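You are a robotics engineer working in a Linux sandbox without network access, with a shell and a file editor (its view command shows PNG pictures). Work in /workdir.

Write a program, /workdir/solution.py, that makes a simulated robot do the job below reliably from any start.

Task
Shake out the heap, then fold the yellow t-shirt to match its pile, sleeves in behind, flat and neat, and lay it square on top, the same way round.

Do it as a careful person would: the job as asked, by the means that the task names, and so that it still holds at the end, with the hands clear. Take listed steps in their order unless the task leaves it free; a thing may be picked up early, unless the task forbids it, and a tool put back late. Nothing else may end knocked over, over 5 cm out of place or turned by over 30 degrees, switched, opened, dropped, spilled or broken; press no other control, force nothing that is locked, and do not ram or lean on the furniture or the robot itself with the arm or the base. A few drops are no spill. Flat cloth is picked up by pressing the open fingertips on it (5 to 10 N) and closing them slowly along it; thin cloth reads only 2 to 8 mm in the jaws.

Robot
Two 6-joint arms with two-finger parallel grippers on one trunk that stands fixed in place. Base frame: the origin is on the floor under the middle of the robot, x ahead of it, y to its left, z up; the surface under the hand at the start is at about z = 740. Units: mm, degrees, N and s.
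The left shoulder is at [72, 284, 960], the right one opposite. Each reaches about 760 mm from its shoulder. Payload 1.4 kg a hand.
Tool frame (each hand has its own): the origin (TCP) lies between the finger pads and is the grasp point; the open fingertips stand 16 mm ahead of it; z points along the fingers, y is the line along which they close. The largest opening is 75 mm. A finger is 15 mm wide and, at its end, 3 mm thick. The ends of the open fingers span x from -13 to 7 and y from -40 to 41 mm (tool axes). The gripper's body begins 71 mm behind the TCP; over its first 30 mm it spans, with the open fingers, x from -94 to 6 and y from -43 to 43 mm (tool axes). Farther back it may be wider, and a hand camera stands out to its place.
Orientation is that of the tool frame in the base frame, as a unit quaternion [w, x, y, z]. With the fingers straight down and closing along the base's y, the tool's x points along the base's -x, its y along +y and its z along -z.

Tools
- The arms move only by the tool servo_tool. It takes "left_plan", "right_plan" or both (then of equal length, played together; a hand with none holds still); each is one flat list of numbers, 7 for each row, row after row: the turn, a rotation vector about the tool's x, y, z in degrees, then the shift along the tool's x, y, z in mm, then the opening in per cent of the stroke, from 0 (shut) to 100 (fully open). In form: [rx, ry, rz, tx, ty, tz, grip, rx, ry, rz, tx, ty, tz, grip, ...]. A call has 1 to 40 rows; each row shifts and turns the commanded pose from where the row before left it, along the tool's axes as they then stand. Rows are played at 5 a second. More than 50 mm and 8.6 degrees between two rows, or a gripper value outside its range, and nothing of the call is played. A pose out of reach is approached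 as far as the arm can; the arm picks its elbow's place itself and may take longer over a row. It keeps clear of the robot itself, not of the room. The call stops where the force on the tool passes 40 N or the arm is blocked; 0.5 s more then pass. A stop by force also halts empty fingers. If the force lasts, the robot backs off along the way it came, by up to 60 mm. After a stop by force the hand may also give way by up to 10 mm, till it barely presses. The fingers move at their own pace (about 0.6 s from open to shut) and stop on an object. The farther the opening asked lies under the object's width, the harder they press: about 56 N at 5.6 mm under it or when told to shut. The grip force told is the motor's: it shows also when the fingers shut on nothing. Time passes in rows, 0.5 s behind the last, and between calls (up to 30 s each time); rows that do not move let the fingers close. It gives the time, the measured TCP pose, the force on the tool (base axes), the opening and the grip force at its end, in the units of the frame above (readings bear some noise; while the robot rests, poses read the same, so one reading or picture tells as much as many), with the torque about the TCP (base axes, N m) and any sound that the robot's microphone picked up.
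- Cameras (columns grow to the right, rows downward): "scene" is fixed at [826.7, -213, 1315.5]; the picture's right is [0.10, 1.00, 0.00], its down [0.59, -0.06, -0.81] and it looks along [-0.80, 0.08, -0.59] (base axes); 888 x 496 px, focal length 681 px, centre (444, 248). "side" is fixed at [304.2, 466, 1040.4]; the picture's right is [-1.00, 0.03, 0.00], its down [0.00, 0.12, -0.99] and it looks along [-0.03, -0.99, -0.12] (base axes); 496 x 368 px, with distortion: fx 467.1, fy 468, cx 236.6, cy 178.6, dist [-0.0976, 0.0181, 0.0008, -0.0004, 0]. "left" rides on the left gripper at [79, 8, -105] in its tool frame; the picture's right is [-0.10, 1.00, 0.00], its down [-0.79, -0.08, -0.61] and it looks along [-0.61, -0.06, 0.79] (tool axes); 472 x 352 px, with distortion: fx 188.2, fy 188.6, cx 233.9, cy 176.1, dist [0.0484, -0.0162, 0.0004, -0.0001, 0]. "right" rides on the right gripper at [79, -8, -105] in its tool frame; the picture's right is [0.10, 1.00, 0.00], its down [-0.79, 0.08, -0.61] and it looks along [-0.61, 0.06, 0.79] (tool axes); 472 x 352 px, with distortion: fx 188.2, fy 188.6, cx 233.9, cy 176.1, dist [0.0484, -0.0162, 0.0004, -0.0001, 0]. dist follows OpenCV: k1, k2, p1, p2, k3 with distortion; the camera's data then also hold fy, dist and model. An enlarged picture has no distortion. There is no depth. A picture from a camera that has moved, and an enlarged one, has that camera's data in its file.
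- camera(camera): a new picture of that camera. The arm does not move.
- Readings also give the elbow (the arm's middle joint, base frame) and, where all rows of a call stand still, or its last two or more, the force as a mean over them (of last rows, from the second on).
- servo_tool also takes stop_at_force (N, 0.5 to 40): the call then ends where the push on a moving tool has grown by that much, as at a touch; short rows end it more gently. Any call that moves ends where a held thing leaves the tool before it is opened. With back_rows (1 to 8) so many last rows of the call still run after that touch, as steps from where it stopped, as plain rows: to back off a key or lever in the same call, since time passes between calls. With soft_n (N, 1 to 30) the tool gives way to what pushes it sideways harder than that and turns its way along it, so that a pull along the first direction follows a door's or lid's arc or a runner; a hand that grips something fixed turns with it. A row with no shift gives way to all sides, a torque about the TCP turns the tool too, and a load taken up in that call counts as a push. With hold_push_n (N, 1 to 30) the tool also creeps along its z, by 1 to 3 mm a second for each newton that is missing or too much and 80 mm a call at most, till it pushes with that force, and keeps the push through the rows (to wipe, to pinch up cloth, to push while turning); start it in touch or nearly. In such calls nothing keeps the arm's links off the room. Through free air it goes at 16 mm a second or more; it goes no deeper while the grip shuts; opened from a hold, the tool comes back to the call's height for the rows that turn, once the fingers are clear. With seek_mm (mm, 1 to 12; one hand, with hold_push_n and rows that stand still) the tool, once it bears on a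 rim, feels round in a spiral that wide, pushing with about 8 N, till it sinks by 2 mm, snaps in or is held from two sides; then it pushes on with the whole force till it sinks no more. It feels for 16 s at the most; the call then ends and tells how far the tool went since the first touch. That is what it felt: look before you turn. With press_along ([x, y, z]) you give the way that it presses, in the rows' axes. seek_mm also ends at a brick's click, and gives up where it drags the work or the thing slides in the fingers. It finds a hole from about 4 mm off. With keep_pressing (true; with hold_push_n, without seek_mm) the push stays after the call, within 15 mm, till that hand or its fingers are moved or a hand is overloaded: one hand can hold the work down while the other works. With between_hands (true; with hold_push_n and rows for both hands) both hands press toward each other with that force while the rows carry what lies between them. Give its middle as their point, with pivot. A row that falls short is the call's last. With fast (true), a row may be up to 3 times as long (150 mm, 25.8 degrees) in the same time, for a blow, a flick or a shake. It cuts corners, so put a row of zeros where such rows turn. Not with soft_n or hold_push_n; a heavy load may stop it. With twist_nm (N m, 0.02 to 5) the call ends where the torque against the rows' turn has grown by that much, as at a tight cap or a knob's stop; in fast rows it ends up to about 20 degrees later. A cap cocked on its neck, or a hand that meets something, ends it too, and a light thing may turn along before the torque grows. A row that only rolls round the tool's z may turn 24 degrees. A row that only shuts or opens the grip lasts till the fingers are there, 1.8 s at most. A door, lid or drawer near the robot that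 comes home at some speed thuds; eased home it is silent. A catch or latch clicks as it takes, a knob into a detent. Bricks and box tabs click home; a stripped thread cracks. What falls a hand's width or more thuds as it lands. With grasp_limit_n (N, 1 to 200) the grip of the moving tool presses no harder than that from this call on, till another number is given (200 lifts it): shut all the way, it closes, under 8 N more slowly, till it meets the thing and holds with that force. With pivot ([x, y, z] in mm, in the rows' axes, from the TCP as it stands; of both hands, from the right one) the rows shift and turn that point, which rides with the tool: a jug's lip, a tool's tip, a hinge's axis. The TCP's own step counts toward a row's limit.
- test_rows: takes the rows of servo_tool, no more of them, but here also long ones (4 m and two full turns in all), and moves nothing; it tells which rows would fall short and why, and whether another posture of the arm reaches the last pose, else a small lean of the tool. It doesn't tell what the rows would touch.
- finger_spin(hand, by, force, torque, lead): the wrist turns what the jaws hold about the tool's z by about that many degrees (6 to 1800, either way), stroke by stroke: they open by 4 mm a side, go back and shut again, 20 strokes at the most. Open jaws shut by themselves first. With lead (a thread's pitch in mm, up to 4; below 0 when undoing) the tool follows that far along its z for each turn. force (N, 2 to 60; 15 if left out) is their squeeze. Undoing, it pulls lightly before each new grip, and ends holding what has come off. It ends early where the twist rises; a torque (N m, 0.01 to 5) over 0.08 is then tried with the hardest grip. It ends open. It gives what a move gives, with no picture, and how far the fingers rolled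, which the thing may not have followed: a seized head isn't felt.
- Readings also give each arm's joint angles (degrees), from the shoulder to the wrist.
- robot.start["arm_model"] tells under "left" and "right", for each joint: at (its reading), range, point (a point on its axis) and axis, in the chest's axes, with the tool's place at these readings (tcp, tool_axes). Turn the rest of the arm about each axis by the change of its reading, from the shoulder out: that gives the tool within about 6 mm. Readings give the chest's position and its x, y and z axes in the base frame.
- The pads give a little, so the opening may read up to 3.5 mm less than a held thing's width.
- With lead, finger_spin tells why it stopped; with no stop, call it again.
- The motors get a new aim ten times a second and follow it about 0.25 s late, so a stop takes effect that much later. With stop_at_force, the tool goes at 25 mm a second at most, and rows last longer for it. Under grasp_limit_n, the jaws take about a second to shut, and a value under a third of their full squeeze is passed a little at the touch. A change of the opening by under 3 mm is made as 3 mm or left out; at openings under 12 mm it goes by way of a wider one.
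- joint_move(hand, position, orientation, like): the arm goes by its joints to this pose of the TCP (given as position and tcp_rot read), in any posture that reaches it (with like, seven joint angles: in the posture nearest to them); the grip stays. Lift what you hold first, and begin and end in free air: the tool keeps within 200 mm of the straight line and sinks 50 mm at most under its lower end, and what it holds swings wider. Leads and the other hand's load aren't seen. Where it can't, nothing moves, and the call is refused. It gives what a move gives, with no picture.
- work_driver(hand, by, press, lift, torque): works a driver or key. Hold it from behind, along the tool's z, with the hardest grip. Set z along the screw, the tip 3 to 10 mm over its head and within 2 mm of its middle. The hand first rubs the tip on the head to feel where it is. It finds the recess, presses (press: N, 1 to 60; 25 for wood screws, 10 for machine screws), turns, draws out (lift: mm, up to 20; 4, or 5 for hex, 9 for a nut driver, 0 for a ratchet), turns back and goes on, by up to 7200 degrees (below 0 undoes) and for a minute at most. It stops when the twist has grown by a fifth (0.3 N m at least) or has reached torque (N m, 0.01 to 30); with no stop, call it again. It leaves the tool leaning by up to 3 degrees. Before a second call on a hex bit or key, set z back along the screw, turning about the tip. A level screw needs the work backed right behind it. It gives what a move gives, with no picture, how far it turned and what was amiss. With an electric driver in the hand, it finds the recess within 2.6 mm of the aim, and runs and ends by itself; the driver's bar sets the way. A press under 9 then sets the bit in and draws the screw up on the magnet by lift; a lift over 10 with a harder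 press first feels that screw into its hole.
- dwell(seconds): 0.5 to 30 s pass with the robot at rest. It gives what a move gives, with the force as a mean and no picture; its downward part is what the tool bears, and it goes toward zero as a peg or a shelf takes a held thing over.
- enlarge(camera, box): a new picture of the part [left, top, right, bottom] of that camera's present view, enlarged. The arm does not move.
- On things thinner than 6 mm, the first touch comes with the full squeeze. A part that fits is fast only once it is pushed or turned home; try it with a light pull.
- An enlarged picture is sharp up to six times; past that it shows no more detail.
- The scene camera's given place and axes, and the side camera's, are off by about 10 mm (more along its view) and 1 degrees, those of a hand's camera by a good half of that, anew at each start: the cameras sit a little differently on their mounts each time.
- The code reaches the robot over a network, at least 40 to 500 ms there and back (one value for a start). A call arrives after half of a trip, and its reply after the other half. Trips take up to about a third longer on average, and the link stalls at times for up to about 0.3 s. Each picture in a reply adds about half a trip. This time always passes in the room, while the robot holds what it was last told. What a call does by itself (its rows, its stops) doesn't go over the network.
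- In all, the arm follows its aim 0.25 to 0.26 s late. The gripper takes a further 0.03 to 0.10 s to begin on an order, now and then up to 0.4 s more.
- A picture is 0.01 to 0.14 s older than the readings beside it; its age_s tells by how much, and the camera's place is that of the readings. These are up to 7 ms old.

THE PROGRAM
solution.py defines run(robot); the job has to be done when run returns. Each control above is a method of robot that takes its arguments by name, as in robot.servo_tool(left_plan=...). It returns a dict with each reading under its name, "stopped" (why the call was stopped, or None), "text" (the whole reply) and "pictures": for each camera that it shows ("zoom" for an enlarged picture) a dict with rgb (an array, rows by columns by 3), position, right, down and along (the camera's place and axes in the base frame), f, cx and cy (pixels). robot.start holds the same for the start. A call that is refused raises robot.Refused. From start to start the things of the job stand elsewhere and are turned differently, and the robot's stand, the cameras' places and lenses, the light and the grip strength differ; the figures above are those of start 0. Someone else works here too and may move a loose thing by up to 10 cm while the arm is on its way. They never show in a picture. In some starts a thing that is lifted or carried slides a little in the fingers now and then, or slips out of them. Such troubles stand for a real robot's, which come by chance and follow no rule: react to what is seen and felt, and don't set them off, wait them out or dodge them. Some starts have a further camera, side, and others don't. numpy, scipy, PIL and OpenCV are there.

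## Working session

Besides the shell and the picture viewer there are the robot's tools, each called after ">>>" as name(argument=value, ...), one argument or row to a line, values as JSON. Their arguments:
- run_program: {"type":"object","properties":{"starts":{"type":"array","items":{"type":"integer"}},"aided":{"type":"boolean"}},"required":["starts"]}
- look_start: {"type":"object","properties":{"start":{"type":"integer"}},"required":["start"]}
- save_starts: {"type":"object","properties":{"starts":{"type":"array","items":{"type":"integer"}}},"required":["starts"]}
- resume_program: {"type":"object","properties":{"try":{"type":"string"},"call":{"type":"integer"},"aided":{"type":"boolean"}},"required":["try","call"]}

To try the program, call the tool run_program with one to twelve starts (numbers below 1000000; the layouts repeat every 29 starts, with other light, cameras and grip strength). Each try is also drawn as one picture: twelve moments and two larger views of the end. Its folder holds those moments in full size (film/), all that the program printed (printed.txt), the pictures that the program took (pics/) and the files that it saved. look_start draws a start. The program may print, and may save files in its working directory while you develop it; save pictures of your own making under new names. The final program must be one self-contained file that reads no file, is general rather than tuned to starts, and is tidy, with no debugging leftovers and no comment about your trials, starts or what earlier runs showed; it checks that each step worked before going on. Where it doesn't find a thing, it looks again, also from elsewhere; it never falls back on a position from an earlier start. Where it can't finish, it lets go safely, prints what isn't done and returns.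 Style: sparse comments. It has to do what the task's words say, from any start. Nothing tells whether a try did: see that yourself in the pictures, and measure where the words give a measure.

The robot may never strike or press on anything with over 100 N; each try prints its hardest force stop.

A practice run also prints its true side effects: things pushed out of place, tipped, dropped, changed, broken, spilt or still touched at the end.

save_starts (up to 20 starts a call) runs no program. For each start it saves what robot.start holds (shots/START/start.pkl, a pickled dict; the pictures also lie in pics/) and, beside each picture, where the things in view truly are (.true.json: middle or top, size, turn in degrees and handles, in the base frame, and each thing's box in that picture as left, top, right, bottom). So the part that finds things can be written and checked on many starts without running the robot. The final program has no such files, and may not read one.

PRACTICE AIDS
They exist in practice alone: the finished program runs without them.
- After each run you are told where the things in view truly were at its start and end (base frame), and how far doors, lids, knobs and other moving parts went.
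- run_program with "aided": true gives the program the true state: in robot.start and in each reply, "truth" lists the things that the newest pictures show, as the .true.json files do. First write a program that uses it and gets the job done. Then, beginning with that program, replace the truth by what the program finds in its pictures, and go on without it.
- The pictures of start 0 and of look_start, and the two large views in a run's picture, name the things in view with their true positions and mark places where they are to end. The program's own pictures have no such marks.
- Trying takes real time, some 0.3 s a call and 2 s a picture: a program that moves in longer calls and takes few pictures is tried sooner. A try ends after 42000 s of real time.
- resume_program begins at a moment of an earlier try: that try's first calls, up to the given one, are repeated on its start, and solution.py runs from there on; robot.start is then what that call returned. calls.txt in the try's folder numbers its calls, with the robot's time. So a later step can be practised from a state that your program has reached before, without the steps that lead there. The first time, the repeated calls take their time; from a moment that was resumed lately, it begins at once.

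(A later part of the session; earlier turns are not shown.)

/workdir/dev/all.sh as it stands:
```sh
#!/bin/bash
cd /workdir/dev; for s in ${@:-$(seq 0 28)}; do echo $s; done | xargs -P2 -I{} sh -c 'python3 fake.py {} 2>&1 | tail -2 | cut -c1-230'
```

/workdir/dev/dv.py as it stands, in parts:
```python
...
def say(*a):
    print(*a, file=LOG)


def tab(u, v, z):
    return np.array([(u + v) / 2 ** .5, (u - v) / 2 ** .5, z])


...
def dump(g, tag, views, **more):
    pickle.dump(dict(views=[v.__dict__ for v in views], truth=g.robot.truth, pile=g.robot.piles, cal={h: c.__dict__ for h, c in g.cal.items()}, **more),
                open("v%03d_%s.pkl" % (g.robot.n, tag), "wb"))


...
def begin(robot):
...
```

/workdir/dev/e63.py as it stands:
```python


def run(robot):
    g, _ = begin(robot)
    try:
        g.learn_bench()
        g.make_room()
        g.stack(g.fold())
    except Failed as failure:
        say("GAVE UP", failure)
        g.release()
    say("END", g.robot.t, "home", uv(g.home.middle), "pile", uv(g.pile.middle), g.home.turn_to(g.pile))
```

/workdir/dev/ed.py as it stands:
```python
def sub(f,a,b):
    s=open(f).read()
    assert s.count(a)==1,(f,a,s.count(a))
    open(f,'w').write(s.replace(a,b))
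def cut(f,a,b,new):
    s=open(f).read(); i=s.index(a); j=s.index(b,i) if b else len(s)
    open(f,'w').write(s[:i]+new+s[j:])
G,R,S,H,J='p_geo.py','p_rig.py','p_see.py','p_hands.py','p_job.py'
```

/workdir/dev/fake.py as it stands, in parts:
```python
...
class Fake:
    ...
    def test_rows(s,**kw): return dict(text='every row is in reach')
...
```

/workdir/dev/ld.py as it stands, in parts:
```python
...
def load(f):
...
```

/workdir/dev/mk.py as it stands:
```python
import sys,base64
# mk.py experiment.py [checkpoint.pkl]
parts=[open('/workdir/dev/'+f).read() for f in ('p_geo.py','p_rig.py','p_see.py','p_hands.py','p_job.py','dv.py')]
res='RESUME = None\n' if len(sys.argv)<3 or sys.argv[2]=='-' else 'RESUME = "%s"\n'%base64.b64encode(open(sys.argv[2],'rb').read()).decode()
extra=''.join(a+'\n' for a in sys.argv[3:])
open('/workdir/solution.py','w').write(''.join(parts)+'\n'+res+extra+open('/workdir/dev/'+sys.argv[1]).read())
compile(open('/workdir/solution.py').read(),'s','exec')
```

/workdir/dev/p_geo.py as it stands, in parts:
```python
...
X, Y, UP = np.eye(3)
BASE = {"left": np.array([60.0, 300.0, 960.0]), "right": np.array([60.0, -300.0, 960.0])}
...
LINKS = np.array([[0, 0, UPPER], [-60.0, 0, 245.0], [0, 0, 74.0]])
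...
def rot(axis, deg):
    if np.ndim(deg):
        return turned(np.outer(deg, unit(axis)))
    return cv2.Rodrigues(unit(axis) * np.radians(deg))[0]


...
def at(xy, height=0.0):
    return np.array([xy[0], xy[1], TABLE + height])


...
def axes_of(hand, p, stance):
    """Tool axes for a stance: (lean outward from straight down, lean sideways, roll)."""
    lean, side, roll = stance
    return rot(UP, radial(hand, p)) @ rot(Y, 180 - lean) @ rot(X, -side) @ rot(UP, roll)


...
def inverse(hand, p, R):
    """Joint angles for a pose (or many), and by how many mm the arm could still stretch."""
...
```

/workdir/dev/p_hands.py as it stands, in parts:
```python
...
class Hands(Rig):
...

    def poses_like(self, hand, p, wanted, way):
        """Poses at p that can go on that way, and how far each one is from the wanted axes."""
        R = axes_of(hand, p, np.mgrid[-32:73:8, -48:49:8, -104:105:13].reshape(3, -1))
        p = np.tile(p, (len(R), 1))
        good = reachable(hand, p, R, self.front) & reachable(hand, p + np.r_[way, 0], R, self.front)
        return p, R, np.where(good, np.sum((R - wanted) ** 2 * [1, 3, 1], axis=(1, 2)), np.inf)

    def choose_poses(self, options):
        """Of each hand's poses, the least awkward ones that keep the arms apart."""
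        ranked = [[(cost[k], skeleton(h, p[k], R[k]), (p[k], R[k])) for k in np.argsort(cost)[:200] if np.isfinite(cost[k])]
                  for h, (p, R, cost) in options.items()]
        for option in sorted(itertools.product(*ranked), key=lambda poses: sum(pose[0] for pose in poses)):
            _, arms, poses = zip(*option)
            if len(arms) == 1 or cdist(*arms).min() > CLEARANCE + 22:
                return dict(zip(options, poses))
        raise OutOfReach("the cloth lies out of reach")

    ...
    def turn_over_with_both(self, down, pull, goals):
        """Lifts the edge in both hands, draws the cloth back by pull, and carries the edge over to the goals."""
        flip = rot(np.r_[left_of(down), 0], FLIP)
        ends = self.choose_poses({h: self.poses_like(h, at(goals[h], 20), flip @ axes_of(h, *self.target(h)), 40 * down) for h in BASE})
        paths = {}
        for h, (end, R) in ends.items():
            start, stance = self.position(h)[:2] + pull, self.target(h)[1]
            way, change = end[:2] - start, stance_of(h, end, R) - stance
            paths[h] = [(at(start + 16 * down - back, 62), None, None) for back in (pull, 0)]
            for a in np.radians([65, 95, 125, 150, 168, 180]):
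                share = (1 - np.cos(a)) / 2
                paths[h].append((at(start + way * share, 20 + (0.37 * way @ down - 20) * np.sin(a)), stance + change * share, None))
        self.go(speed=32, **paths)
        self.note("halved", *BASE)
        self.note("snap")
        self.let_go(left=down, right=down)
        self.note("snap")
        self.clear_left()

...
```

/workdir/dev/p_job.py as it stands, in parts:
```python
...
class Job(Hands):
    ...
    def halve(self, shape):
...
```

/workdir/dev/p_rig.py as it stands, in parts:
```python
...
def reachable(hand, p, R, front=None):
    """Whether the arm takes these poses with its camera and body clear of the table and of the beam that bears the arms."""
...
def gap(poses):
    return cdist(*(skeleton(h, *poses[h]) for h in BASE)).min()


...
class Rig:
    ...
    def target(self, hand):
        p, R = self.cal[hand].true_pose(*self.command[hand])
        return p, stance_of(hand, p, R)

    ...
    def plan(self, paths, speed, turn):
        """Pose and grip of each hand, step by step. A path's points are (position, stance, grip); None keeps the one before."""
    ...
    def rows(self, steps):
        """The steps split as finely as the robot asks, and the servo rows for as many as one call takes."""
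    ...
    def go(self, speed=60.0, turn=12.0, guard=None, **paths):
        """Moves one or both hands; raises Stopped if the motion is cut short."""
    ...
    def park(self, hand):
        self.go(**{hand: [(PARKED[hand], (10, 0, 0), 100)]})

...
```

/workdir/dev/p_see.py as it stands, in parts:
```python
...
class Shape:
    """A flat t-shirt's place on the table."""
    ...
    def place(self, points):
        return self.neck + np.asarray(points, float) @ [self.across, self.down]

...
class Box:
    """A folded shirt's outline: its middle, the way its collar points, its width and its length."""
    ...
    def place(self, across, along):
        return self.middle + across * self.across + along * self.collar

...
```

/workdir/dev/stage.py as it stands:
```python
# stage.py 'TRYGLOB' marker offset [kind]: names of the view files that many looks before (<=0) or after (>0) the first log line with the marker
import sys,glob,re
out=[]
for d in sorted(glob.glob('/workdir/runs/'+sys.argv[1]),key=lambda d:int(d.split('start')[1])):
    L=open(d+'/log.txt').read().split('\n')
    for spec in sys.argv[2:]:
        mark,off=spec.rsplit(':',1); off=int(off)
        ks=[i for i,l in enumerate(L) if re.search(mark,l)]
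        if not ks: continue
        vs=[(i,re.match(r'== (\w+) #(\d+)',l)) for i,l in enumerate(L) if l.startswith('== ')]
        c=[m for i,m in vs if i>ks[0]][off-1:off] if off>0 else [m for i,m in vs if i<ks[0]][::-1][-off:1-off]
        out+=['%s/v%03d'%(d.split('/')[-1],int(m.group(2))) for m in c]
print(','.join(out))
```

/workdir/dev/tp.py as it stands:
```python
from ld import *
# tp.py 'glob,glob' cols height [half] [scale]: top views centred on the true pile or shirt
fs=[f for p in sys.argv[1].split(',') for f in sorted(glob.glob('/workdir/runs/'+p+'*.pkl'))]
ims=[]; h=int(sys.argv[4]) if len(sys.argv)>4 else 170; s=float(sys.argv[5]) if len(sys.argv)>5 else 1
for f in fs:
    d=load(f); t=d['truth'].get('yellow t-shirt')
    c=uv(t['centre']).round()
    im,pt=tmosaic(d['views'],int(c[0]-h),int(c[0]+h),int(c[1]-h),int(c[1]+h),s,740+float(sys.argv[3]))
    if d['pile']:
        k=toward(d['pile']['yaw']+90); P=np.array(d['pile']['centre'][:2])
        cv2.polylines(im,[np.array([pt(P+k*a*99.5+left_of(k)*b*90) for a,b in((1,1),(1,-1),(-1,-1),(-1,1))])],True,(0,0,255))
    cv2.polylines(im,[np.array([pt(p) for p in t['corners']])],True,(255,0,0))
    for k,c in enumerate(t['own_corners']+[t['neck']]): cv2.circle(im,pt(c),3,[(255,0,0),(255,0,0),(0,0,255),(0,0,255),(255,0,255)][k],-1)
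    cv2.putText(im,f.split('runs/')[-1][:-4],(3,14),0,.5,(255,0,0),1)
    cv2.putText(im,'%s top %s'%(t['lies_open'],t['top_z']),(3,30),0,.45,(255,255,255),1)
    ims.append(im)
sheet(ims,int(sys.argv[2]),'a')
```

```bash
cd /workdir/dev; python3 - <<'E'
from ed import *
cut(H,'    def poses_like(','    def choose_poses','''    def poses_like(self, hand, wanted, first, last):
        """Poses at last whose stance also reaches first, and how far each one is from the wanted axes."""
        stances = np.mgrid[-32:73:8, -48:49:8, -104:105:13].reshape(3, -1)
        before, R = (axes_of(hand, p, stances) for p in (first, last))
        good = reachable(hand, first, before, self.front) & reachable(hand, last, R, self.front)
        return np.tile(last, (len(R), 1)), R, np.where(good, np.sum((before - wanted) ** 2 * [1, 3, 1], axis=(1, 2)), np.inf)

''')
sub(H,'self.poses_like(h, at(goals[h], 20), flip @ axes_of(h, *self.target(h)), 40 * down) for','self.poses_like(h, flip @ axes_of(h, *self.target(h)), at(goals[h], 20), at(goals[h] + 35 * down, 40)) for')
sub(H,'way, change = end[:2] - start, stance_of','way, change = goals[h] - start, stance_of')
E
python3 mk.py e63.py; time ./all.sh 0 5 21 8; grep -h -A2 "half " /tmp/fake{0,5,21,8}/log.txt | cut -c1-150
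cat > e65.py <<'E'


def run(robot):
    g, _ = begin(robot)
    try:
        strip = Box(g.mask, g.along)
        g.halve(Shape(strip.place(0, 190), -strip.collar))
    except Failed as failure:
        say("GAVE UP", failure)
E
ls ../runs/058_start8/c19*
```

```text
start 0 ['END 346.9999999999996 home [473. 642.] pile [473. 647.] 0.22994613647460938'] pushes 4 slides 1
start 5 ['END 317.1999999999998 home [456. 605.] pile [445. 605.] 1.7899131774902344'] pushes 4 slides 2
start 21 ['END 342.59999999999974 home [338. 660.] pile [340. 656.] 0.11154174804690342'] pushes 4 slides 1
start 8 ['END 306.5999999999997 home [510. 532.] pile [510. 532.] -0.2078399658203125'] pushes 4 slides 1
    half 381.84 [376. 549.] [376. 549.] [75.  0.] (26, 394) (24, 529)
halved   #206 t=227.0 l uv [ 11. 379. 760.] err [ 0. -0.  0.] F [0. 0. 0.] open 3 st [64. 16.  0.]
halved   #206 t=227.0 r uv [  7. 531. 760.] err [ 0. -0. -0.] F [0. 0. 0.] open 3 st [  24.   16. -104.]
--
    half 380.42 [475. 648.] [476. 649.] [82.  0.] (25, 492) (19, 630)
halved   #190 t=200.6 l uv [ 11. 467. 760.] err [0. 0. 0.] F [0. 0. 0.] open 3 st [56. 16. 13.]
halved   #190 t=200.6 r uv [ -2. 628. 760.] err [-0. -0.  0.] F [0. 0. 0.] open 3 st [48. 32. -0.]
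--
    half 380.42 [426. 598.] [428. 600.] [97.  0.] (27, 443) (23, 586)
halved   #213 t=237.0 l uv [ 15. 426. 760.] err [ 0. -0.  0.] F [0. 0. 0.] open 3 st [56. 16. 13.]
halved   #213 t=237.0 r uv [  3. 585. 760.] err [ 0.  0. -0.] F [0. 0. 0.] open 3 st [40. 24. -0.]
--
    half 380.55 [376. 549.] [377. 550.] [26.  0.] (24, 393) (17, 531)
halved   #178 t=189.0 l uv [ 13. 369. 760.] err [ 0. -0.  0.] F [0. 0. 0.] open 3 st [64.  8. 13.]
halved   #178 t=189.0 r uv [ -3. 529. 760.] err [-0. -0.  0.] F [0. 0. 0.] open 3 st [40. 32. -0.]
../runs/058_start8/c196.pkl
real	1m2.349s
user	1m37.713s
sys	0m6.031s
```

```bash
cd /workdir/dev; python3 mk.py e65.py ../runs/058_start8/c196.pkl
```

```text
(no output)
```

>>> resume_program(
  try="058_start8",
  call=196,
  aided=true,
)

```text
start 8: the program ran to its end; ended at 328 s after 37 calls; force stops 0; side effects: none; picture: runs/059_start8/film.png
truly, at the start (base frame, mm): yellow t-shirt middle [434.0, -209.0, 773.0], its own corners (two of the hem, then the upper outer ends) [[509.0, -264.0, 750.0], [469.0, -190.0, 741.0], [424.0, -107.0, 745.0], [402.0, -300.0, 741.0]], the middle of its top edge [346.0, -178.0, 745.0], 21% lying open; steel pot middle [233.0, -431.0, 768.0], turned 135.0 degrees; brass sieve middle [171.0, -472.0, 764.0], turned 135.0 degrees; splash ring middle [133.0, -532.0, 747.0], turned 135.0 degrees
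truly, at the end (base frame, mm): yellow t-shirt middle [401.0, -294.0, 754.0], its own corners (two of the hem, then the upper outer ends) [[403.0, -354.0, 748.0], [355.0, -312.0, 753.0], [408.0, -286.0, 751.0], [356.0, -332.0, 747.0]], the middle of its top edge [303.0, -340.0, 742.0], 31% lying open; steel pot middle [212.0, -436.0, 768.0], turned 130.0 degrees; door middle [511.0, 581.0, 999.0], turned to 0.0 degrees (shut 0.0, open 100.0); brass sieve middle [171.0, -472.0, 764.0], turned 135.0 degrees; door lever middle [715.0, 377.0, 1021.0], turned to -0.0 degrees (shut 0.0, open 40.0); splash ring middle [133.0, -532.0, 747.0], turned 135.0 degrees
truly, parts that move: door turns from 0 (shut) to 100 (open) degrees: 0 at the start, 0 to 0 on the way, 0 at the end; door lever turns from 0 (shut) to 40 (open) degrees: -0 at the start, -0 to -0 on the way, -0 at the end
```

```bash
cd /workdir/dev; cut -c1-170 ../runs/059_start8/log.txt; cat sn.py; python3 tp.py '059_start8/v' 4 20 200 1.05; python3 sn.py '059_start8/pics/[1-9]*scene.png' 2 0 0 888 496 0.85;  ls ../runs/059_start8/pics
```

```text
    FAILED the arms would come too close
== shirt #206 t=290 real 862 top 773.0 open 0.53
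    aim left [-16.  20.] 0.91 [ 1.  5. -1.]
    aim right [ 2. -4.] 0.96 [ 5. -4.  9.]
pressed  #210 t=297.1 l uv [317. 371. 750.] err [ 2. 11. 21.] F [-0. -3.  4.] open 35.8 st [64. -9. -4.]
pressed  #210 t=297.1 r uv [297. 535. 748.] err [ 8. 10. 23.] F [-0.  0.  9.] open 46.6 st [18.  3. 16.]
closed   #211 t=298.7 l uv [311. 371. 748.] err [15. 13. 22.] F [ 1. -3.  4.] open 0.0 st [64. -9. -4.]
closed   #211 t=298.7 r uv [320. 518. 746.] err [14. 12. 24.] F [-0.  1.  8.] open 3.3 st [18.  3. 16.]
pinched  #212 t=299.7 l uv [305. 365. 753.] err [ 5. -3. -9.] F [-1. -0. -2.] open 0.0 st [64. -9. -4.]
pinched  #212 t=299.7 r uv [312. 516. 765.] err [1. 2. 8.] F [-1. -2.  0.] open 3.3 st [18.  3. 16.]
    aim left [-12.  22.] 0.86 [-3.  3.  1.]
pressed  #215 t=303.4 l uv [315. 373. 749.] err [-0. 10. 20.] F [ 0. -3.  4.] open 36.0 st [64. -7. -1.]
closed   #216 t=305.0 l uv [299. 376. 750.] err [ 3. 15. 24.] F [ 0. -0.  3.] open 2.1 st [64. -7. -2.]
pinched  #217 t=306.1 l uv [300. 369. 753.] err [-1. -2. -8.] F [ 0.  0. -1.] open 2.1 st [64. -7. -2.]
    half 380.49 [410. 575.] [409. 576.] [49. -6.] (29, 427) (24, 548)
halved   #218 t=310.8 l uv [ 20. 407. 766.] err [3. 2. 6.] F [ 1. -1.  2.] open 2.0 st [56. 16. 13.]
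halved   #218 t=310.8 r uv [ 21. 559. 767.] err [1. 5. 7.] F [ 0. -0.  7.] open 3.3 st [32. 40. -0.]
== shirt #229 t=323 real 1014 top 782.0 open 0.31
== find #233 t=327 real 1017 top 782.0 open 0.31 (508, 531, 78) (515, 523, 81)
    box [ 67. 492.] theta 187 [197. 200.] fill 0.93
import sys,glob,cv2,numpy as np
# sn.py 'glob,glob' cols x0 y0 x1 y1 scale
fs=[f for p in sys.argv[1].split(',') for f in sorted(glob.glob('/workdir/runs/'+p)) if '000_' not in f]
x0,y0,x1,y1=map(int,sys.argv[3:7]); s=float(sys.argv[7]); c=int(sys.argv[2])
ims=[]
for f in fs:
    im=cv2.resize(cv2.imread(f)[y0:y1,x0:x1],None,fx=s,fy=s,interpolation=cv2.INTER_CUBIC)
    cv2.putText(im,f.split('runs/')[1].replace('/pics','').replace('.png',''),(2,14),0,.5,(0,0,255),1); ims.append(im)
while len(ims)%c: ims.append(ims[0]*0)
cv2.imwrite('/workdir/v/b.jpg',np.vstack([np.hstack(ims[i:i+c]) for i in range(0,len(ims),c)]),[1,88])
print(len(fs))
2
228_right.json
228_right.png
235_right.json
235_right.png
237_right.json
237_right.png
239_right.json
239_right.png
241_left.json
241_left.png
242_right.json
242_right.png
248_left.json
248_left.png
253_scene.json
253_scene.png
255_scene.json
255_scene.png
259_right.json
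259_right.png
261_right.json
261_right.png
263_right.json
263_right.png
265_right.json
265_right.png
267_right.json
267_right.png
```

View /workdir/runs/059_start8/film.png

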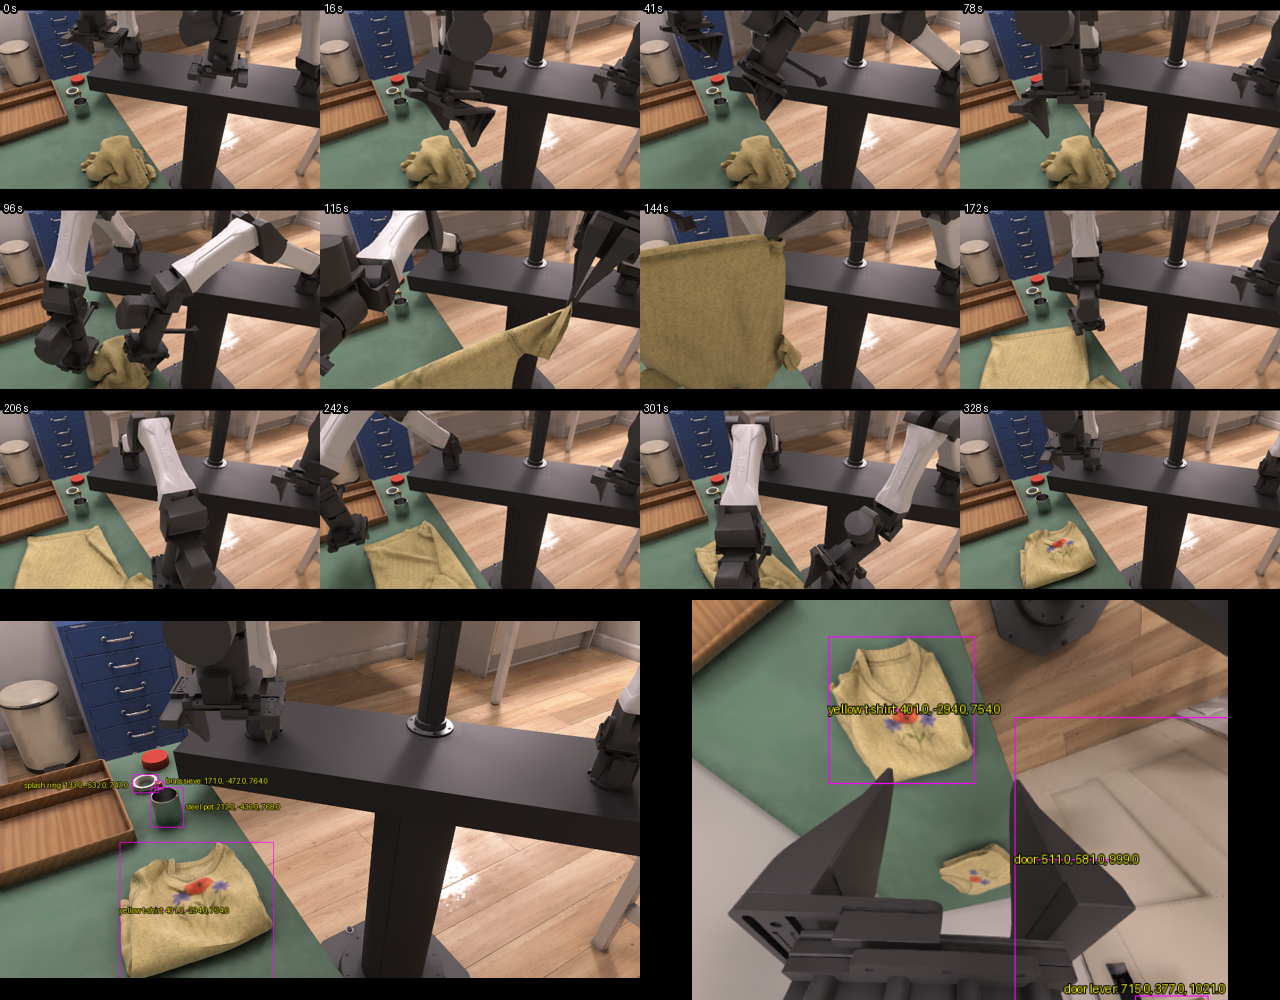

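View /workdir/v/b.jpg

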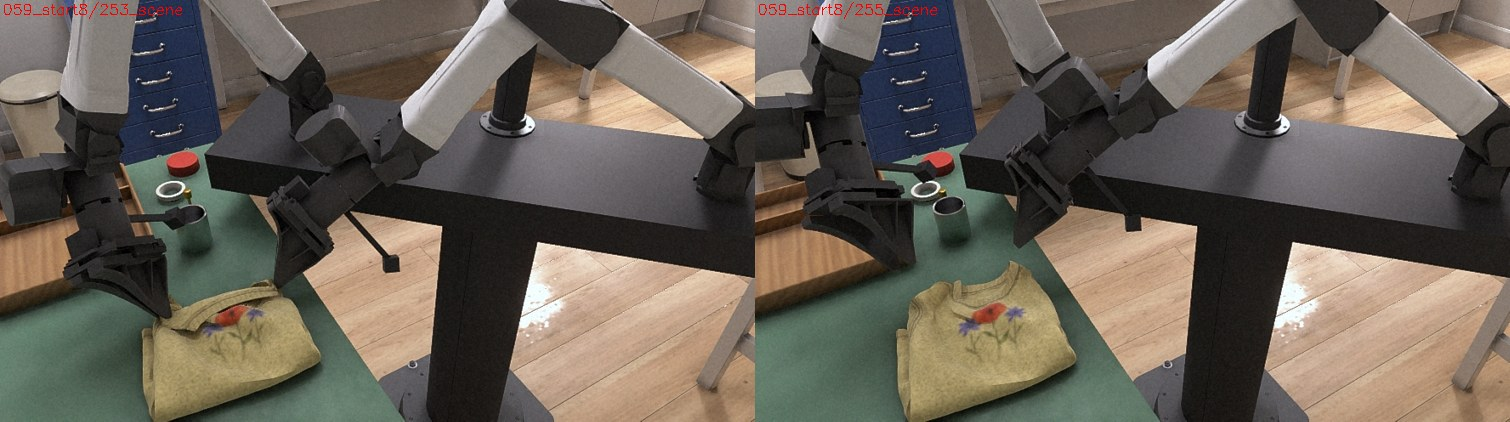

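View /workdir/v/a.jpg

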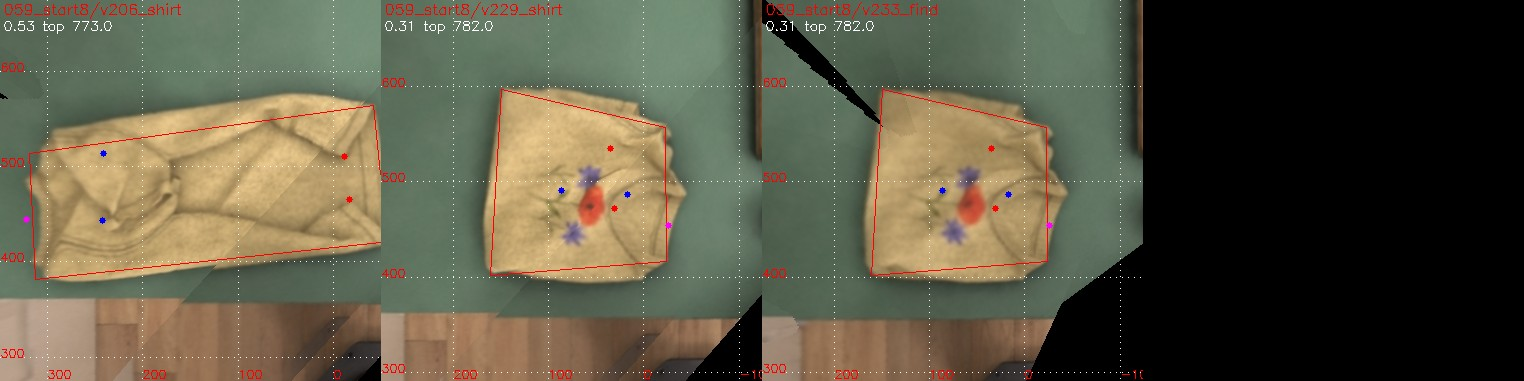

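```bash
cd /workdir/dev; for s in 0 1 2 3 6 8 9 10 21; do echo "-- $s"; grep -E "^    (side|held at [0-9]|edge|drag)" ../runs/058_start$s/log.txt | cut -c5-110 | awk '/^edge/{e=$0;next} /^held/{print "      " e " | " $0; next} {print}'; done | head -120;  python3 tp.py $(python3 stage.py '058_start*' ' half :0') 3 8 215 0.86; python3 - <<'E'
import cv2,numpy as np
im=cv2.imread('/workdir/v/a.jpg'); h=im.shape[0]//3
cv2.imwrite('/workdir/v/a.jpg',np.vstack([np.vstack([im[k*h:k*h+18],im[k*h+100:k*h+400]]) for k in range(3)]))
E
```

```text
-- 0
side -1.0 1190 566 -28.75 [191. 148. 147. 150.] [259. 604.] [-98. -19.]
      edge [-71. 407.] [-130.  362.] 84 | held at 121.34 365.74
side -1.0 1042 0 -29.59 [190. 146. 121.  93.] [255. 594.] [-99. -17.]
      edge [207. 407.] [-176.   79.] 85.0 | held at 167.02 92.0
side -1.0 0 0 -9639.44 [89. 96. 99. 94.] [254. 590.] [-99. -16.]
drag [ 50. -96.] 8.78
side 1.0 2091 556 -229.23 [215. 196. 145. 146.] [307. 469.] [-100.    3.]
      edge [-57. 609.] [131. 368.] 84 | held at 118.58 370.63
side 1.0 2039 0 -242.81 [214. 195. 126. 106.] [307. 469.] [-100.    3.]
      edge [208. 680.] [209. 105.] 76.0 | held at 196.42 103.39
side 1.0 0 0 -9639.44 [79. 83. 88. 96.] [307. 469.] [-100.    3.]
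-- 1
side -1.0 1929 479 -2.02 [212. 188. 147. 147.] [333. 616.] [-97. -24.]
      edge [ 14. 407.] [-127.  360.] 84 | held at 119.04 363.14
side -1.0 1752 0 5.06 [208. 185. 112.  86.] [327. 606.] [-97. -24.]
drag [ 0. 23.] 0
side -1.0 1950 0 -7.67 [223. 190. 116.  89.] [329. 622.] [-98. -20.]
      edge [276. 393.] [-213.   99.] 85.0 | held at 204.18 113.71
side -1.0 0 0 -9629.76 [84. 85. 84. 82.] [330. 619.] [-98. -20.]
drag [  11. -109.] 11.54
side 1.0 2106 522 -222.28 [211. 200. 146. 146.] [343. 476.] [-100.    1.]
      edge [-22. 613.] [133. 367.] 84 | held at 124.14 372.39
side 1.0 2121 0 -242.38 [210. 200. 132. 106.] [343. 476.] [-100.    1.]
      edge [238. 686.] [209. 108.] 79.65 | held at 194.65 110.95
side 1.0 0 0 -9629.76 [72. 77. 84. 91.] [343. 476.] [-100.    1.]
-- 2
side -1.0 1250 349 -16.25 [187. 152. 150. 150.] [257. 640.] [-98. -20.]
      edge [-59. 452.] [-122.  346.] 84 | held at 119.23 354.59
side -1.0 717 0 -21.71 [179. 138. 104.  83.] [250. 626.] [-98. -19.]
      edge [192. 449.] [-164.   90.] 85.0 | held at 151.41 95.28
side -1.0 0 0 -9589.12 [89. 99. 99. 85.] [247. 633.] [-98. -20.]
drag [ 59. -81.] 11.55
side 1.0 2157 589 -222.7 [213. 201. 147. 146.] [306. 519.] [-100.    1.]
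      edge [-67. 655.] [133. 374.] 84 | held at 121.41 375.61
side 1.0 2195 0 -243.69 [213. 201. 135. 100.] [306. 519.] [-100.    1.]
      edge [199. 725.] [206. 108.] 76.0 | held at 193.42 102.67
side 1.0 0 0 -9589.12 [72. 68. 69. 64.] [306. 519.] [-100.    1.]
-- 3
side -1.0 1279 562 -15.96 [193. 153. 148. 149.] [282. 626.] [-97. -24.]
      edge [-41. 414.] [-129.  364.] 84 | held at 121.03 367.7
side -1.0 1036 0 -25.09 [188. 145. 120.  88.] [277. 607.] [-98. -21.]
      edge [235. 421.] [-173.   79.] 85.0 | held at 162.17 89.69
side -1.0 0 0 -9619.89 [88. 89. 88. 77.] [274. 614.] [-97. -22.]
drag [ 30. -89.] 12.75
side 1.0 2247 486 -229.46 [217. 202. 145. 144.] [301. 487.] [-100.    3.]
      edge [-59. 627.] [129. 364.] 84 | held at 115.41 364.23
side 1.0 2241 0 -242.83 [216. 201. 128. 102.] [301. 487.] [-100.    3.]
      edge [203. 700.] [210. 105.] 77.04 | held at 197.45 109.37
side 1.0 0 0 -9619.89 [65. 73. 77. 86.] [301. 487.] [-100.    3.]
-- 6
side -1.0 1805 418 9.18 [213. 185. 145. 145.] [284. 633.] [-98. -21.]
drag [-0. 27.] 0
side -1.0 1803 536 -3.54 [212. 187. 145. 145.] [292. 642.] [-98. -18.]
      edge [-46. 452.] [-127.  366.] 84 | held at 123.82 374.37
side -1.0 1619 0 -0.72 [193. 188. 108.  84.] [288. 640.] [-98. -22.]
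      edge [222. 419.] [-202.  113.] 85.0 | held at 194.9 120.92
side -1.0 0 0 -9599.13 [ 86.  95. 100.  87.] [288. 646.] [-98. -22.]
drag [   2. -101.] 12.76
side 1.0 1927 531 -225.63 [200. 190. 149. 147.] [287. 502.] [-100.    4.]
      edge [-74. 646.] [130. 366.] 84 | held at 111.95 370.15
side 1.0 1928 1 -225.63 [203. 187. 146. 108.] [287. 502.] [-100.    4.]
      edge [190. 703.] [197. 104.] 76.0 | held at 184.46 106.23
side 1.0 0 0 -9599.13 [81. 83. 85. 86.] [287. 502.] [-100.    4.]
-- 8
side -1.0 2025 335 -7.64 [220. 191. 145. 145.] [315. 627.] [-95. -30.]
      edge [ 22. 403.] [-126.  345.] 84 | held at 119.1 352.76
side -1.0 1855 0 3.72 [209. 190. 114.  88.] [314. 615.] [-96. -28.]
drag [ 0. 22.] 0
side -1.0 2077 0 -3.35 [226. 194. 121.  96.] [312. 624.] [-97. -25.]
      edge [269. 389.] [-216.  101.] 85.0 | held at 207.3 111.62
side -1.0 0 0 -9628.9 [80. 80. 83. 80.] [315. 622.] [-97. -25.]
drag [  26. -102.] 14.62
side 1.0 2067 502 -221.41 [213. 195. 145. 147.] [339. 474.] [-100.    2.]
      edge [-25. 613.] [133. 366.] 84 | held at 119.62 369.12
side 1.0 2001 0 -240.9 [212. 195. 124. 101.] [339. 474.] [-100.    2.]
      edge [239. 684.] [207. 104.] 84.75 | held at 197.06 106.52
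side 1.0 0 0 -9628.9 [ 78.  88. 101. 100.] [339. 474.] [-100.    2.]
-- 9
side -1.0 992 454 -10.63 [188. 147. 146. 147.] [294. 585.] [-99. -15.]
side -1.0 904 395 -8.25 [183. 144. 143. 142.] [288. 579.] [-99. -15.]
      edge [-48. 407.] [-120.  358.] 77 | held at 113.54 364.7
side -1.0 905 0 -1.13 [187. 146. 109.  81.] [286. 575.] [-99. -14.]
      edge [227. 393.] [-173.   83.] 85.0 | held at 158.88 93.82
side -1.0 0 0 -9622.01 [83. 82. 78. 69.] [286. 575.] [-99. -14.]
drag [ 25. -70.] 8.16
side 1.0 1919 564 -225.8 [211. 190. 145. 148.] [310. 487.] [-100.    2.]
      edge [-55. 628.] [135. 367.] 84 | held at 116.53 366.65
side 1.0 1820 0 -246.9 [210. 190. 120.  99.] [310. 487.] [-100.    2.]
      edge [212. 688.] [200. 101.] 80.89 | held at 190.8 98.72
side 1.0 0 0 -9622.01 [75. 81. 87. 91.] [310. 487.] [-100.    2.]
-- 10
side -1.0 1137 285 -5.13 [184. 149. 149. 148.] [251. 633.] [-98. -18.]
      edge [-66. 455.] [-119.  343.] 84 | held at 114.52 348.06
side -1.0 825 0 -12.28 [180. 139. 112.  86.] [248. 623.] [-99. -17.]
      edge [201. 448.] [-165.   76.] 85.0 | held at 153.17 85.51
side -1.0 0 0 -9578.34 [86. 90. 90. 82.] [247. 627.] [-98. -18.]
drag [ 63. -70.] 10.62
side 1.0 2054 563 -224.27 [213. 200. 148. 146.] [311. 526.] [-100.    2.]
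      edge [-58. 664.] [130. 373.] 84 | held at 114.99 375.81
side 1.0 1957 0 -241.69 [211. 196. 129. 107.] [311. 526.] [-100.    2.]
      edge [211. 736.] [208. 105.] 80.61 | held at 194.3 105.88
side 1.0 0 0 -9578.34 [61. 70. 75. 80.] [311. 526.] [-100.    2.]
-- 21
side -1.0 1074 457 -8.82 [184. 148. 149. 150.] [261. 633.] [-99. -17.]
      edge [-68. 450.] [-125.  354.] 84 | held at 123.93 352.63
side -1.0 803 0 -16.72 [181. 137. 104.  75.] [260. 626.] [-99. -14.]
      edge [208. 450.] [-166.   77.] 85.0 | held at 156.24 86.92
side -1.0 0 0 -9580.51 [81. 86. 85. 75.] [258. 626.] [-99. -14.]
drag [ 48. -78.] 8.34
side 1.0 2058 518 -223.95 [212. 198. 146. 145.] [308. 523.] [-100.    3.]
      edge [-59. 663.] [130. 371.] 84 | held at 115.0 373.31
side 1.0 1999 0 -241.65 [212. 195. 132. 107.] [308. 523.] [-100.    3.]
      edge [209. 732.] [206. 104.] 82.45 | held at 194.79 104.09
side 1.0 0 0 -9580.51 [ 69.  80.  91. 101.] [308. 523.] [-100.    3.]
```

View /workdir/v/a.jpg

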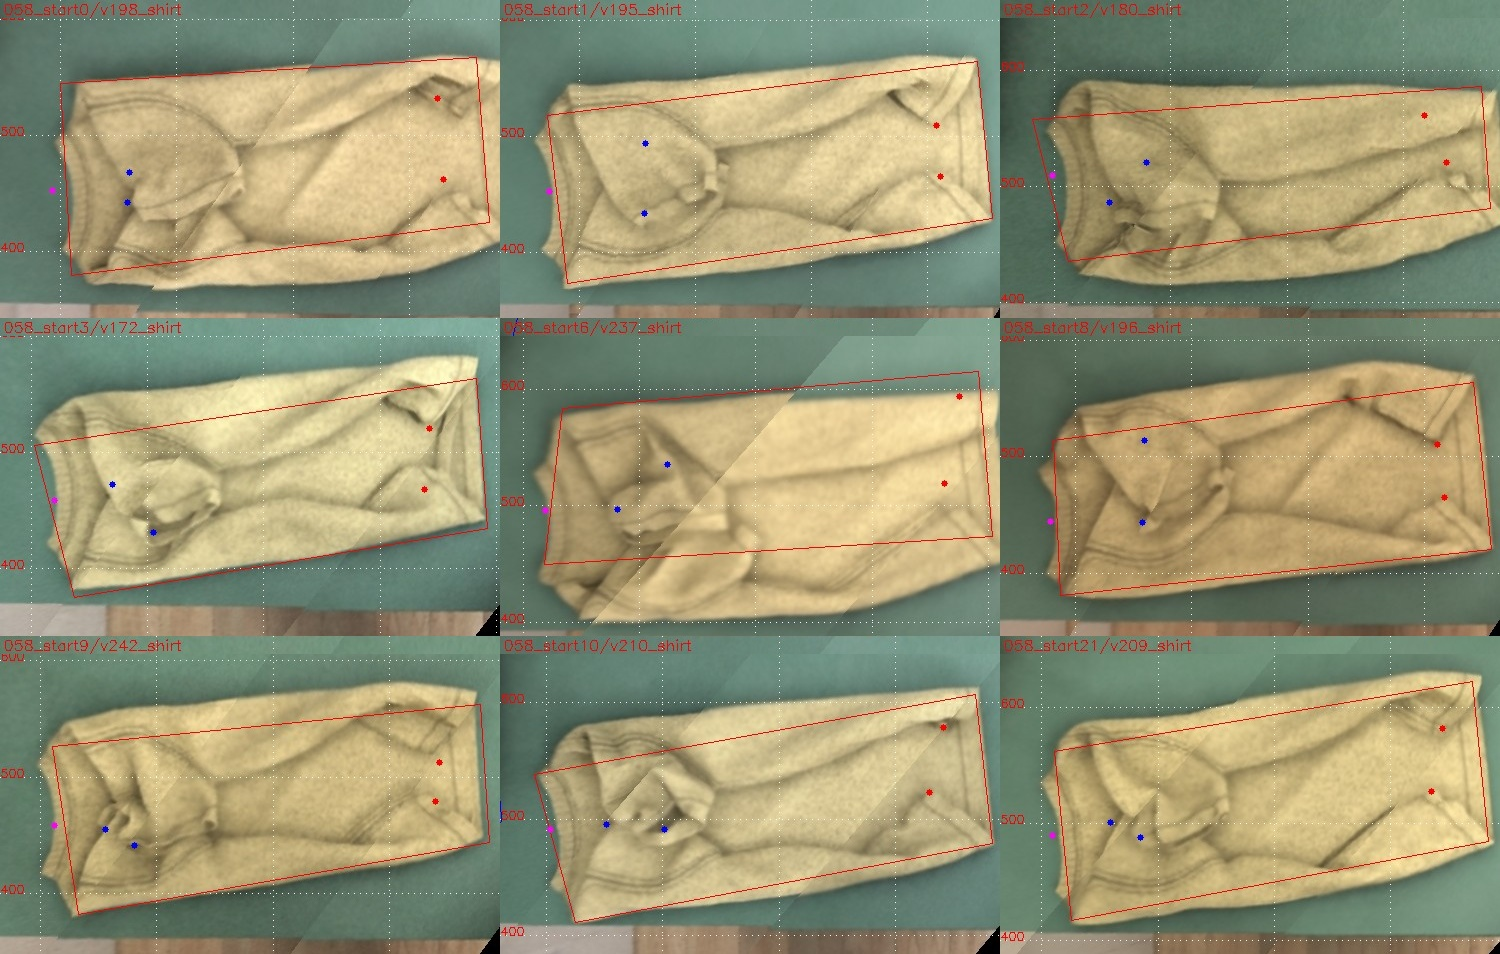

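```bash
cd /workdir/dev; cat > e66.py <<'E'


def run(robot):
    global CLEARANCE
    g, _ = begin(robot)
    g.park("left")
    rng = np.random.default_rng(1)
    out = []
    for u in (280, 130, 20):
        CLEARANCE = 125
        g.go(left=[(tab(u, 300, 900), (30, 0, 0), 0)], right=[(tab(u, 640, 900), (10, 0, 0), 0)])
        CLEARANCE = -100
        for k in range(110):
            sl = rng.uniform([15, -20, -30], [55, 20, 30])
            sr = rng.uniform([-10, -25, -108], [35, 30, 108])
            du = rng.uniform(-25, 25)
            pts = [(300, 640), (385, 640)] + [(385, 385 + d) for d in range(230, 30, -10)]
            try:
                steps = g.plan(dict(left=[(tab(u, a, 790), sl, 35) for a, b in pts], right=[(tab(u + du, b, 790), sr, 35) for a, b in pts]), 110.0, 24.0)
                fine, plans = g.rows(steps)
                text = g.robot.r.test_rows(**plans)["text"]
            except (Failed, robot.Refused) as f:
                say("no", f)
                continue
            out.append((fine, text))
            if k < 4:
                say(text[:400])
    pickle.dump(out, open("gaps.pkl", "wb"))
E
python3 mk.py e66.py
```

```text
(no output)
```

>>> run_program(
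  starts=[0],
  aided=true,
)

```text
start 0: the program ran to its end; ended at 86 s after 325 calls; force stops 0; side effects: none; picture: runs/060_start0/film.png
truly, at the start (base frame, mm): yellow t-shirt middle [401.0, -243.0, 773.0], its own corners (two of the hem, then the upper outer ends) [[326.0, -189.0, 750.0], [365.0, -263.0, 741.0], [410.0, -346.0, 745.0], [432.0, -153.0, 741.0]], the middle of its top edge [488.0, -274.0, 745.0], 21% lying open; steel pot middle [198.0, -467.0, 768.0], turned 135.0 degrees; brass sieve middle [136.0, -508.0, 764.0], turned 135.0 degrees; splash ring middle [98.0, -567.0, 747.0], turned 135.0 degrees; washer lid middle [19.0, -589.0, 750.0], turned 135.0 degrees; wooden caddy middle [251.0, -675.0, 756.0], turned -135.0 degrees
truly, at the end (base frame, mm): yellow t-shirt middle [401.0, -243.0, 773.0], its own corners (two of the hem, then the upper outer ends) [[326.0, -189.0, 750.0], [365.0, -263.0, 741.0], [410.0, -346.0, 745.0], [432.0, -153.0, 741.0]], the middle of its top edge [488.0, -274.0, 745.0], 21% lying open; steel pot middle [198.0, -467.0, 768.0], turned 135.0 degrees; wooden caddy middle [251.0, -675.0, 756.0], turned -135.0 degrees; brass sieve middle [136.0, -508.0, 764.0], turned 135.0 degrees; splash ring middle [98.0, -567.0, 747.0], turned 135.0 degrees
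truly, parts that move: door turns from 0 (shut) to 100 (open) degrees: 0 at the start, 0 to 0 on the way, 0 at the end
```

```bash
cd /workdir/dev; head -12 ../runs/060_start0/log.txt | cut -c1-400; cat > t_gap.py <<'E'
from ld import *
import re,collections
D=pickle.load(open('/workdir/runs/060_start0/gaps.pkl','rb'))
print(collections.Counter(re.sub(r'[\d.]+','N',t)[:110] for f,t in D).most_common(8))
E
python3 t_gap.py
```

```text
right hand would fall short: row 14, 15, 16, 17, 18, 19, 20, 21, 22, 23 (row 14: the arm would meet the other arm; short by 12.0 mm and 1.0 degrees; no clear posture reaches the last pose from here; it does with the tool turned by [1.0, 15.0, 2.0] degrees about the base axes)
right hand would fall short: row 19, 20, 21, 22, 23 (row 19: the arm would meet the other arm; short by 12.0 mm and 1.0 degrees; another posture of the arm reaches the last pose)
right hand would fall short: row 12, 13, 14, 15, 16, 17, 18, 19, 20, 21, 22, 23, 24 (row 12: the arm would meet the other arm; short by 4.0 mm and 1.0 degrees; no clear posture reaches the last pose from here; it does with the tool turned by [13.0, 8.0, 2.0] degrees about the base axes)
every row is in reach
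left hand would fall short: row 3, 4, 5 (row 3: the arm would meet the other arm; short by 46.0 mm and 1.0 degrees; another posture of the arm reaches the last pose)
right hand would fall short: row 4, 5 (row 4: the arm would meet the other arm; short by 23.0 mm and 5.0 degrees; no clear posture reaches the last pose from here; it does with the tool turned by [29.0, 5.0, -3.0] degrees about the ba
right hand would fall short: row 24 (row 24: the arm would meet the other arm; short by 11.0 mm and 1.0 degrees; no clear posture reaches the last pose from here; it does with the tool turned by [12.0, 9.0, 0.0] degrees about the base axes)
right hand would fall short: row 20, 21, 22, 23, 24 (row 20: the arm would meet the other arm; short by 10.0 mm and 1.0 degrees; no clear posture reaches the last pose from here; it does with the tool turned by [10.0, 7.0, 8.0] degrees about the base axes)
right hand would fall short: row 26 (row 26: the arm would meet the other arm; short by 5.0 mm and 1.0 degrees; another posture of the arm reaches the last pose)
right hand would fall short: row 20, 21, 22, 23, 24 (row 20: the arm would meet the other arm; short by 10.0 mm and 1.0 degrees; another posture of the arm reaches the last pose)
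every row is in reach
right hand would fall short: row 20, 21, 22, 23 (row 20: the arm would meet the other arm; short by 5.0 mm and 1.0 degrees; another posture of the arm reaches the last pose)
[('every row is in reach', 155), ('right hand would fall short: row N, N, N (row N: the arm would meet the other arm; short by N mm and N degrees', 17), ('right hand would fall short: row N, N, N, N, N (row N: the arm would meet the other arm; short by N mm and N d', 15), ('right hand would fall short: row N, N, N, N, N, N (row N: the arm would meet the other arm; short by N mm and ', 15), ('right hand would fall short: row N, N, N, N (row N: the arm would meet the other arm; short by N mm and N degr', 13), ('right hand would fall short: row N (row N: the arm would meet the other arm; short by N mm and N degrees; anot', 12), ('right hand would fall short: row N, N, N, N, N, N, N (row N: the arm would meet the other arm; short by N mm a', 12), ('right hand would fall short: row N, N, N, N, N, N, N, N, N (row N: the arm would meet the other arm; short by ', 11)]
```

```bash
cd /workdir/dev; cat > t_gap.py <<'E'
from ld import *
import re,collections
D=pickle.load(open('/workdir/runs/060_start0/gaps.pkl','rb'))
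ok,bad=[],[]
for fine,t in D:
    m=re.findall(r'\(row (\d+): the arm would meet the (other arm|robot)',t)
    if 'short' in t and not m: continue
    n=min([int(a) for a,b in m],default=len(fine)+1)
    P=[{h:s[h][0] for h in BASE} for s in fine]
    ok+=P[max(0,n-3):n-1]+P[1:max(1,n-3):5]
    if m and dict(m)[str(n)]=='other arm': bad.append(P[n-1])
print(len(ok),len(bad))
print('old gap: bad',np.percentile([gap(p) for p in bad],[0,10,50,90,100]),'ok',np.percentile([gap(p) for p in ok],[0,2,10,50]))
pickle.dump((ok,bad),open('/tmp/okbad.pkl','wb'))
def joints(hand,p,R):
    q=inverse(hand,p,R)[0]; M=rot(UP,q[0]); J=[BASE[hand]-70*UP,BASE[hand]+20*M[:,0]]
    for a,l in zip(q[1:4],LINKS): M=M@rot(Y,a); J.append(J[-1]+M@l)
    J=np.array(J); return np.linspace(J[:-1],J[1:],7).reshape(-1,3)
allp=ok+bad; y=np.r_[np.ones(len(ok)),-np.ones(len(bad))]
A={h:np.array([joints(h,*p[h]) for p in allp]) for h in BASE}
P={h:np.array([p[h][0] for p in allp]) for h in BASE}; RR={h:np.array([p[h][1] for p in allp]) for h in BASE}
S0=np.array([[-41,0,-140,42],[-41,0,-106,45],[-75,0,-90,30],[-20,30,-85,25],[0,0,-46,20],[0,0,-10,14],[82,0,-121,15],[30,0,-125,10]],float)
def gaps(x):
    S=x[1:].reshape(-1,4); S=np.vstack([S,S*[1,-1,1,1]])
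    pts={h:np.concatenate([A[h],P[h][:,None]+np.einsum('nij,kj->nki',RR[h],S[:,:3])],1) for h in BASE}
    r=np.r_[np.full(A['left'].shape[1],x[0]),S[:,3]]
    a,b=pts.values()
    d=np.sqrt(np.maximum((a*a).sum(-1)[:,:,None]+(b*b).sum(-1)[:,None]-2*a@b.transpose(0,2,1),1))
    d=d-r[:,None]-r
    return d.reshape(len(d),-1)
x0=np.r_[42,S0.ravel()]
r=least_squares(lambda x:np.r_[np.maximum(0,2-y*gaps(x).min(1)),(x-x0)*.25],x0,loss='soft_l1',f_scale=4,max_nfev=25)
print(r.x[0]); print(r.x[1:].reshape(-1,4)); G=gaps(r.x); g=G.min(1)
print('bad',np.percentile(g[y<0],[0,10,50,90,97,100]),'ok',np.percentile(g[y>0],[0,2,10,50]))
n=int(G.shape[1]**.5); print(collections.Counter((int(k//n-28),int(k%n-28)) for k in G.argmin(1)[y<0]).most_common(20))
E
time python3 t_gap.py
```

```text
1856 157
old gap: bad [  6.3  23.7  74.3 117.4 141. ] ok [  5.3  31.8  63.7 130.6]
61.81780660710104
[[ -39.4   12.7 -147.4   34.8]
 [ -63.     7.5 -109.     4.9]
 [ -84.5   -4.4  -78.5   -0.2]
 [ -15.9   34.5  -74.1   11.6]
 [   0.    -0.   -46.    20. ]
 [   0.     0.   -10.    14. ]
 [  73.6    6.8 -121.9    3.6]
 [  40.9    0.1 -137.     5. ]]
bad [-45.6 -12.9  -0.7  14.4  18.3  20.8] ok [-50.8  -4.2   6.7  46.3]
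[((-1, -1), 57), ((-1, -5), 15), ((-1, -13), 8), ((-1, -9), 8), ((0, 14), 7), ((-1, -17), 5), ((-5, -10), 4), ((1, 14), 4), ((-1, -21), 4), ((-17, -14), 3), ((-25, -10), 3), ((10, -1), 3), ((0, 6), 3), ((2, -1), 3), ((10, 0), 3), ((8, 6), 2), ((-13, -10), 2), ((-1, -10), 2), ((1, 15), 2), ((-9, -6), 2)]
real	0m46.643s
user	0m35.185s
sys	0m13.499s
```

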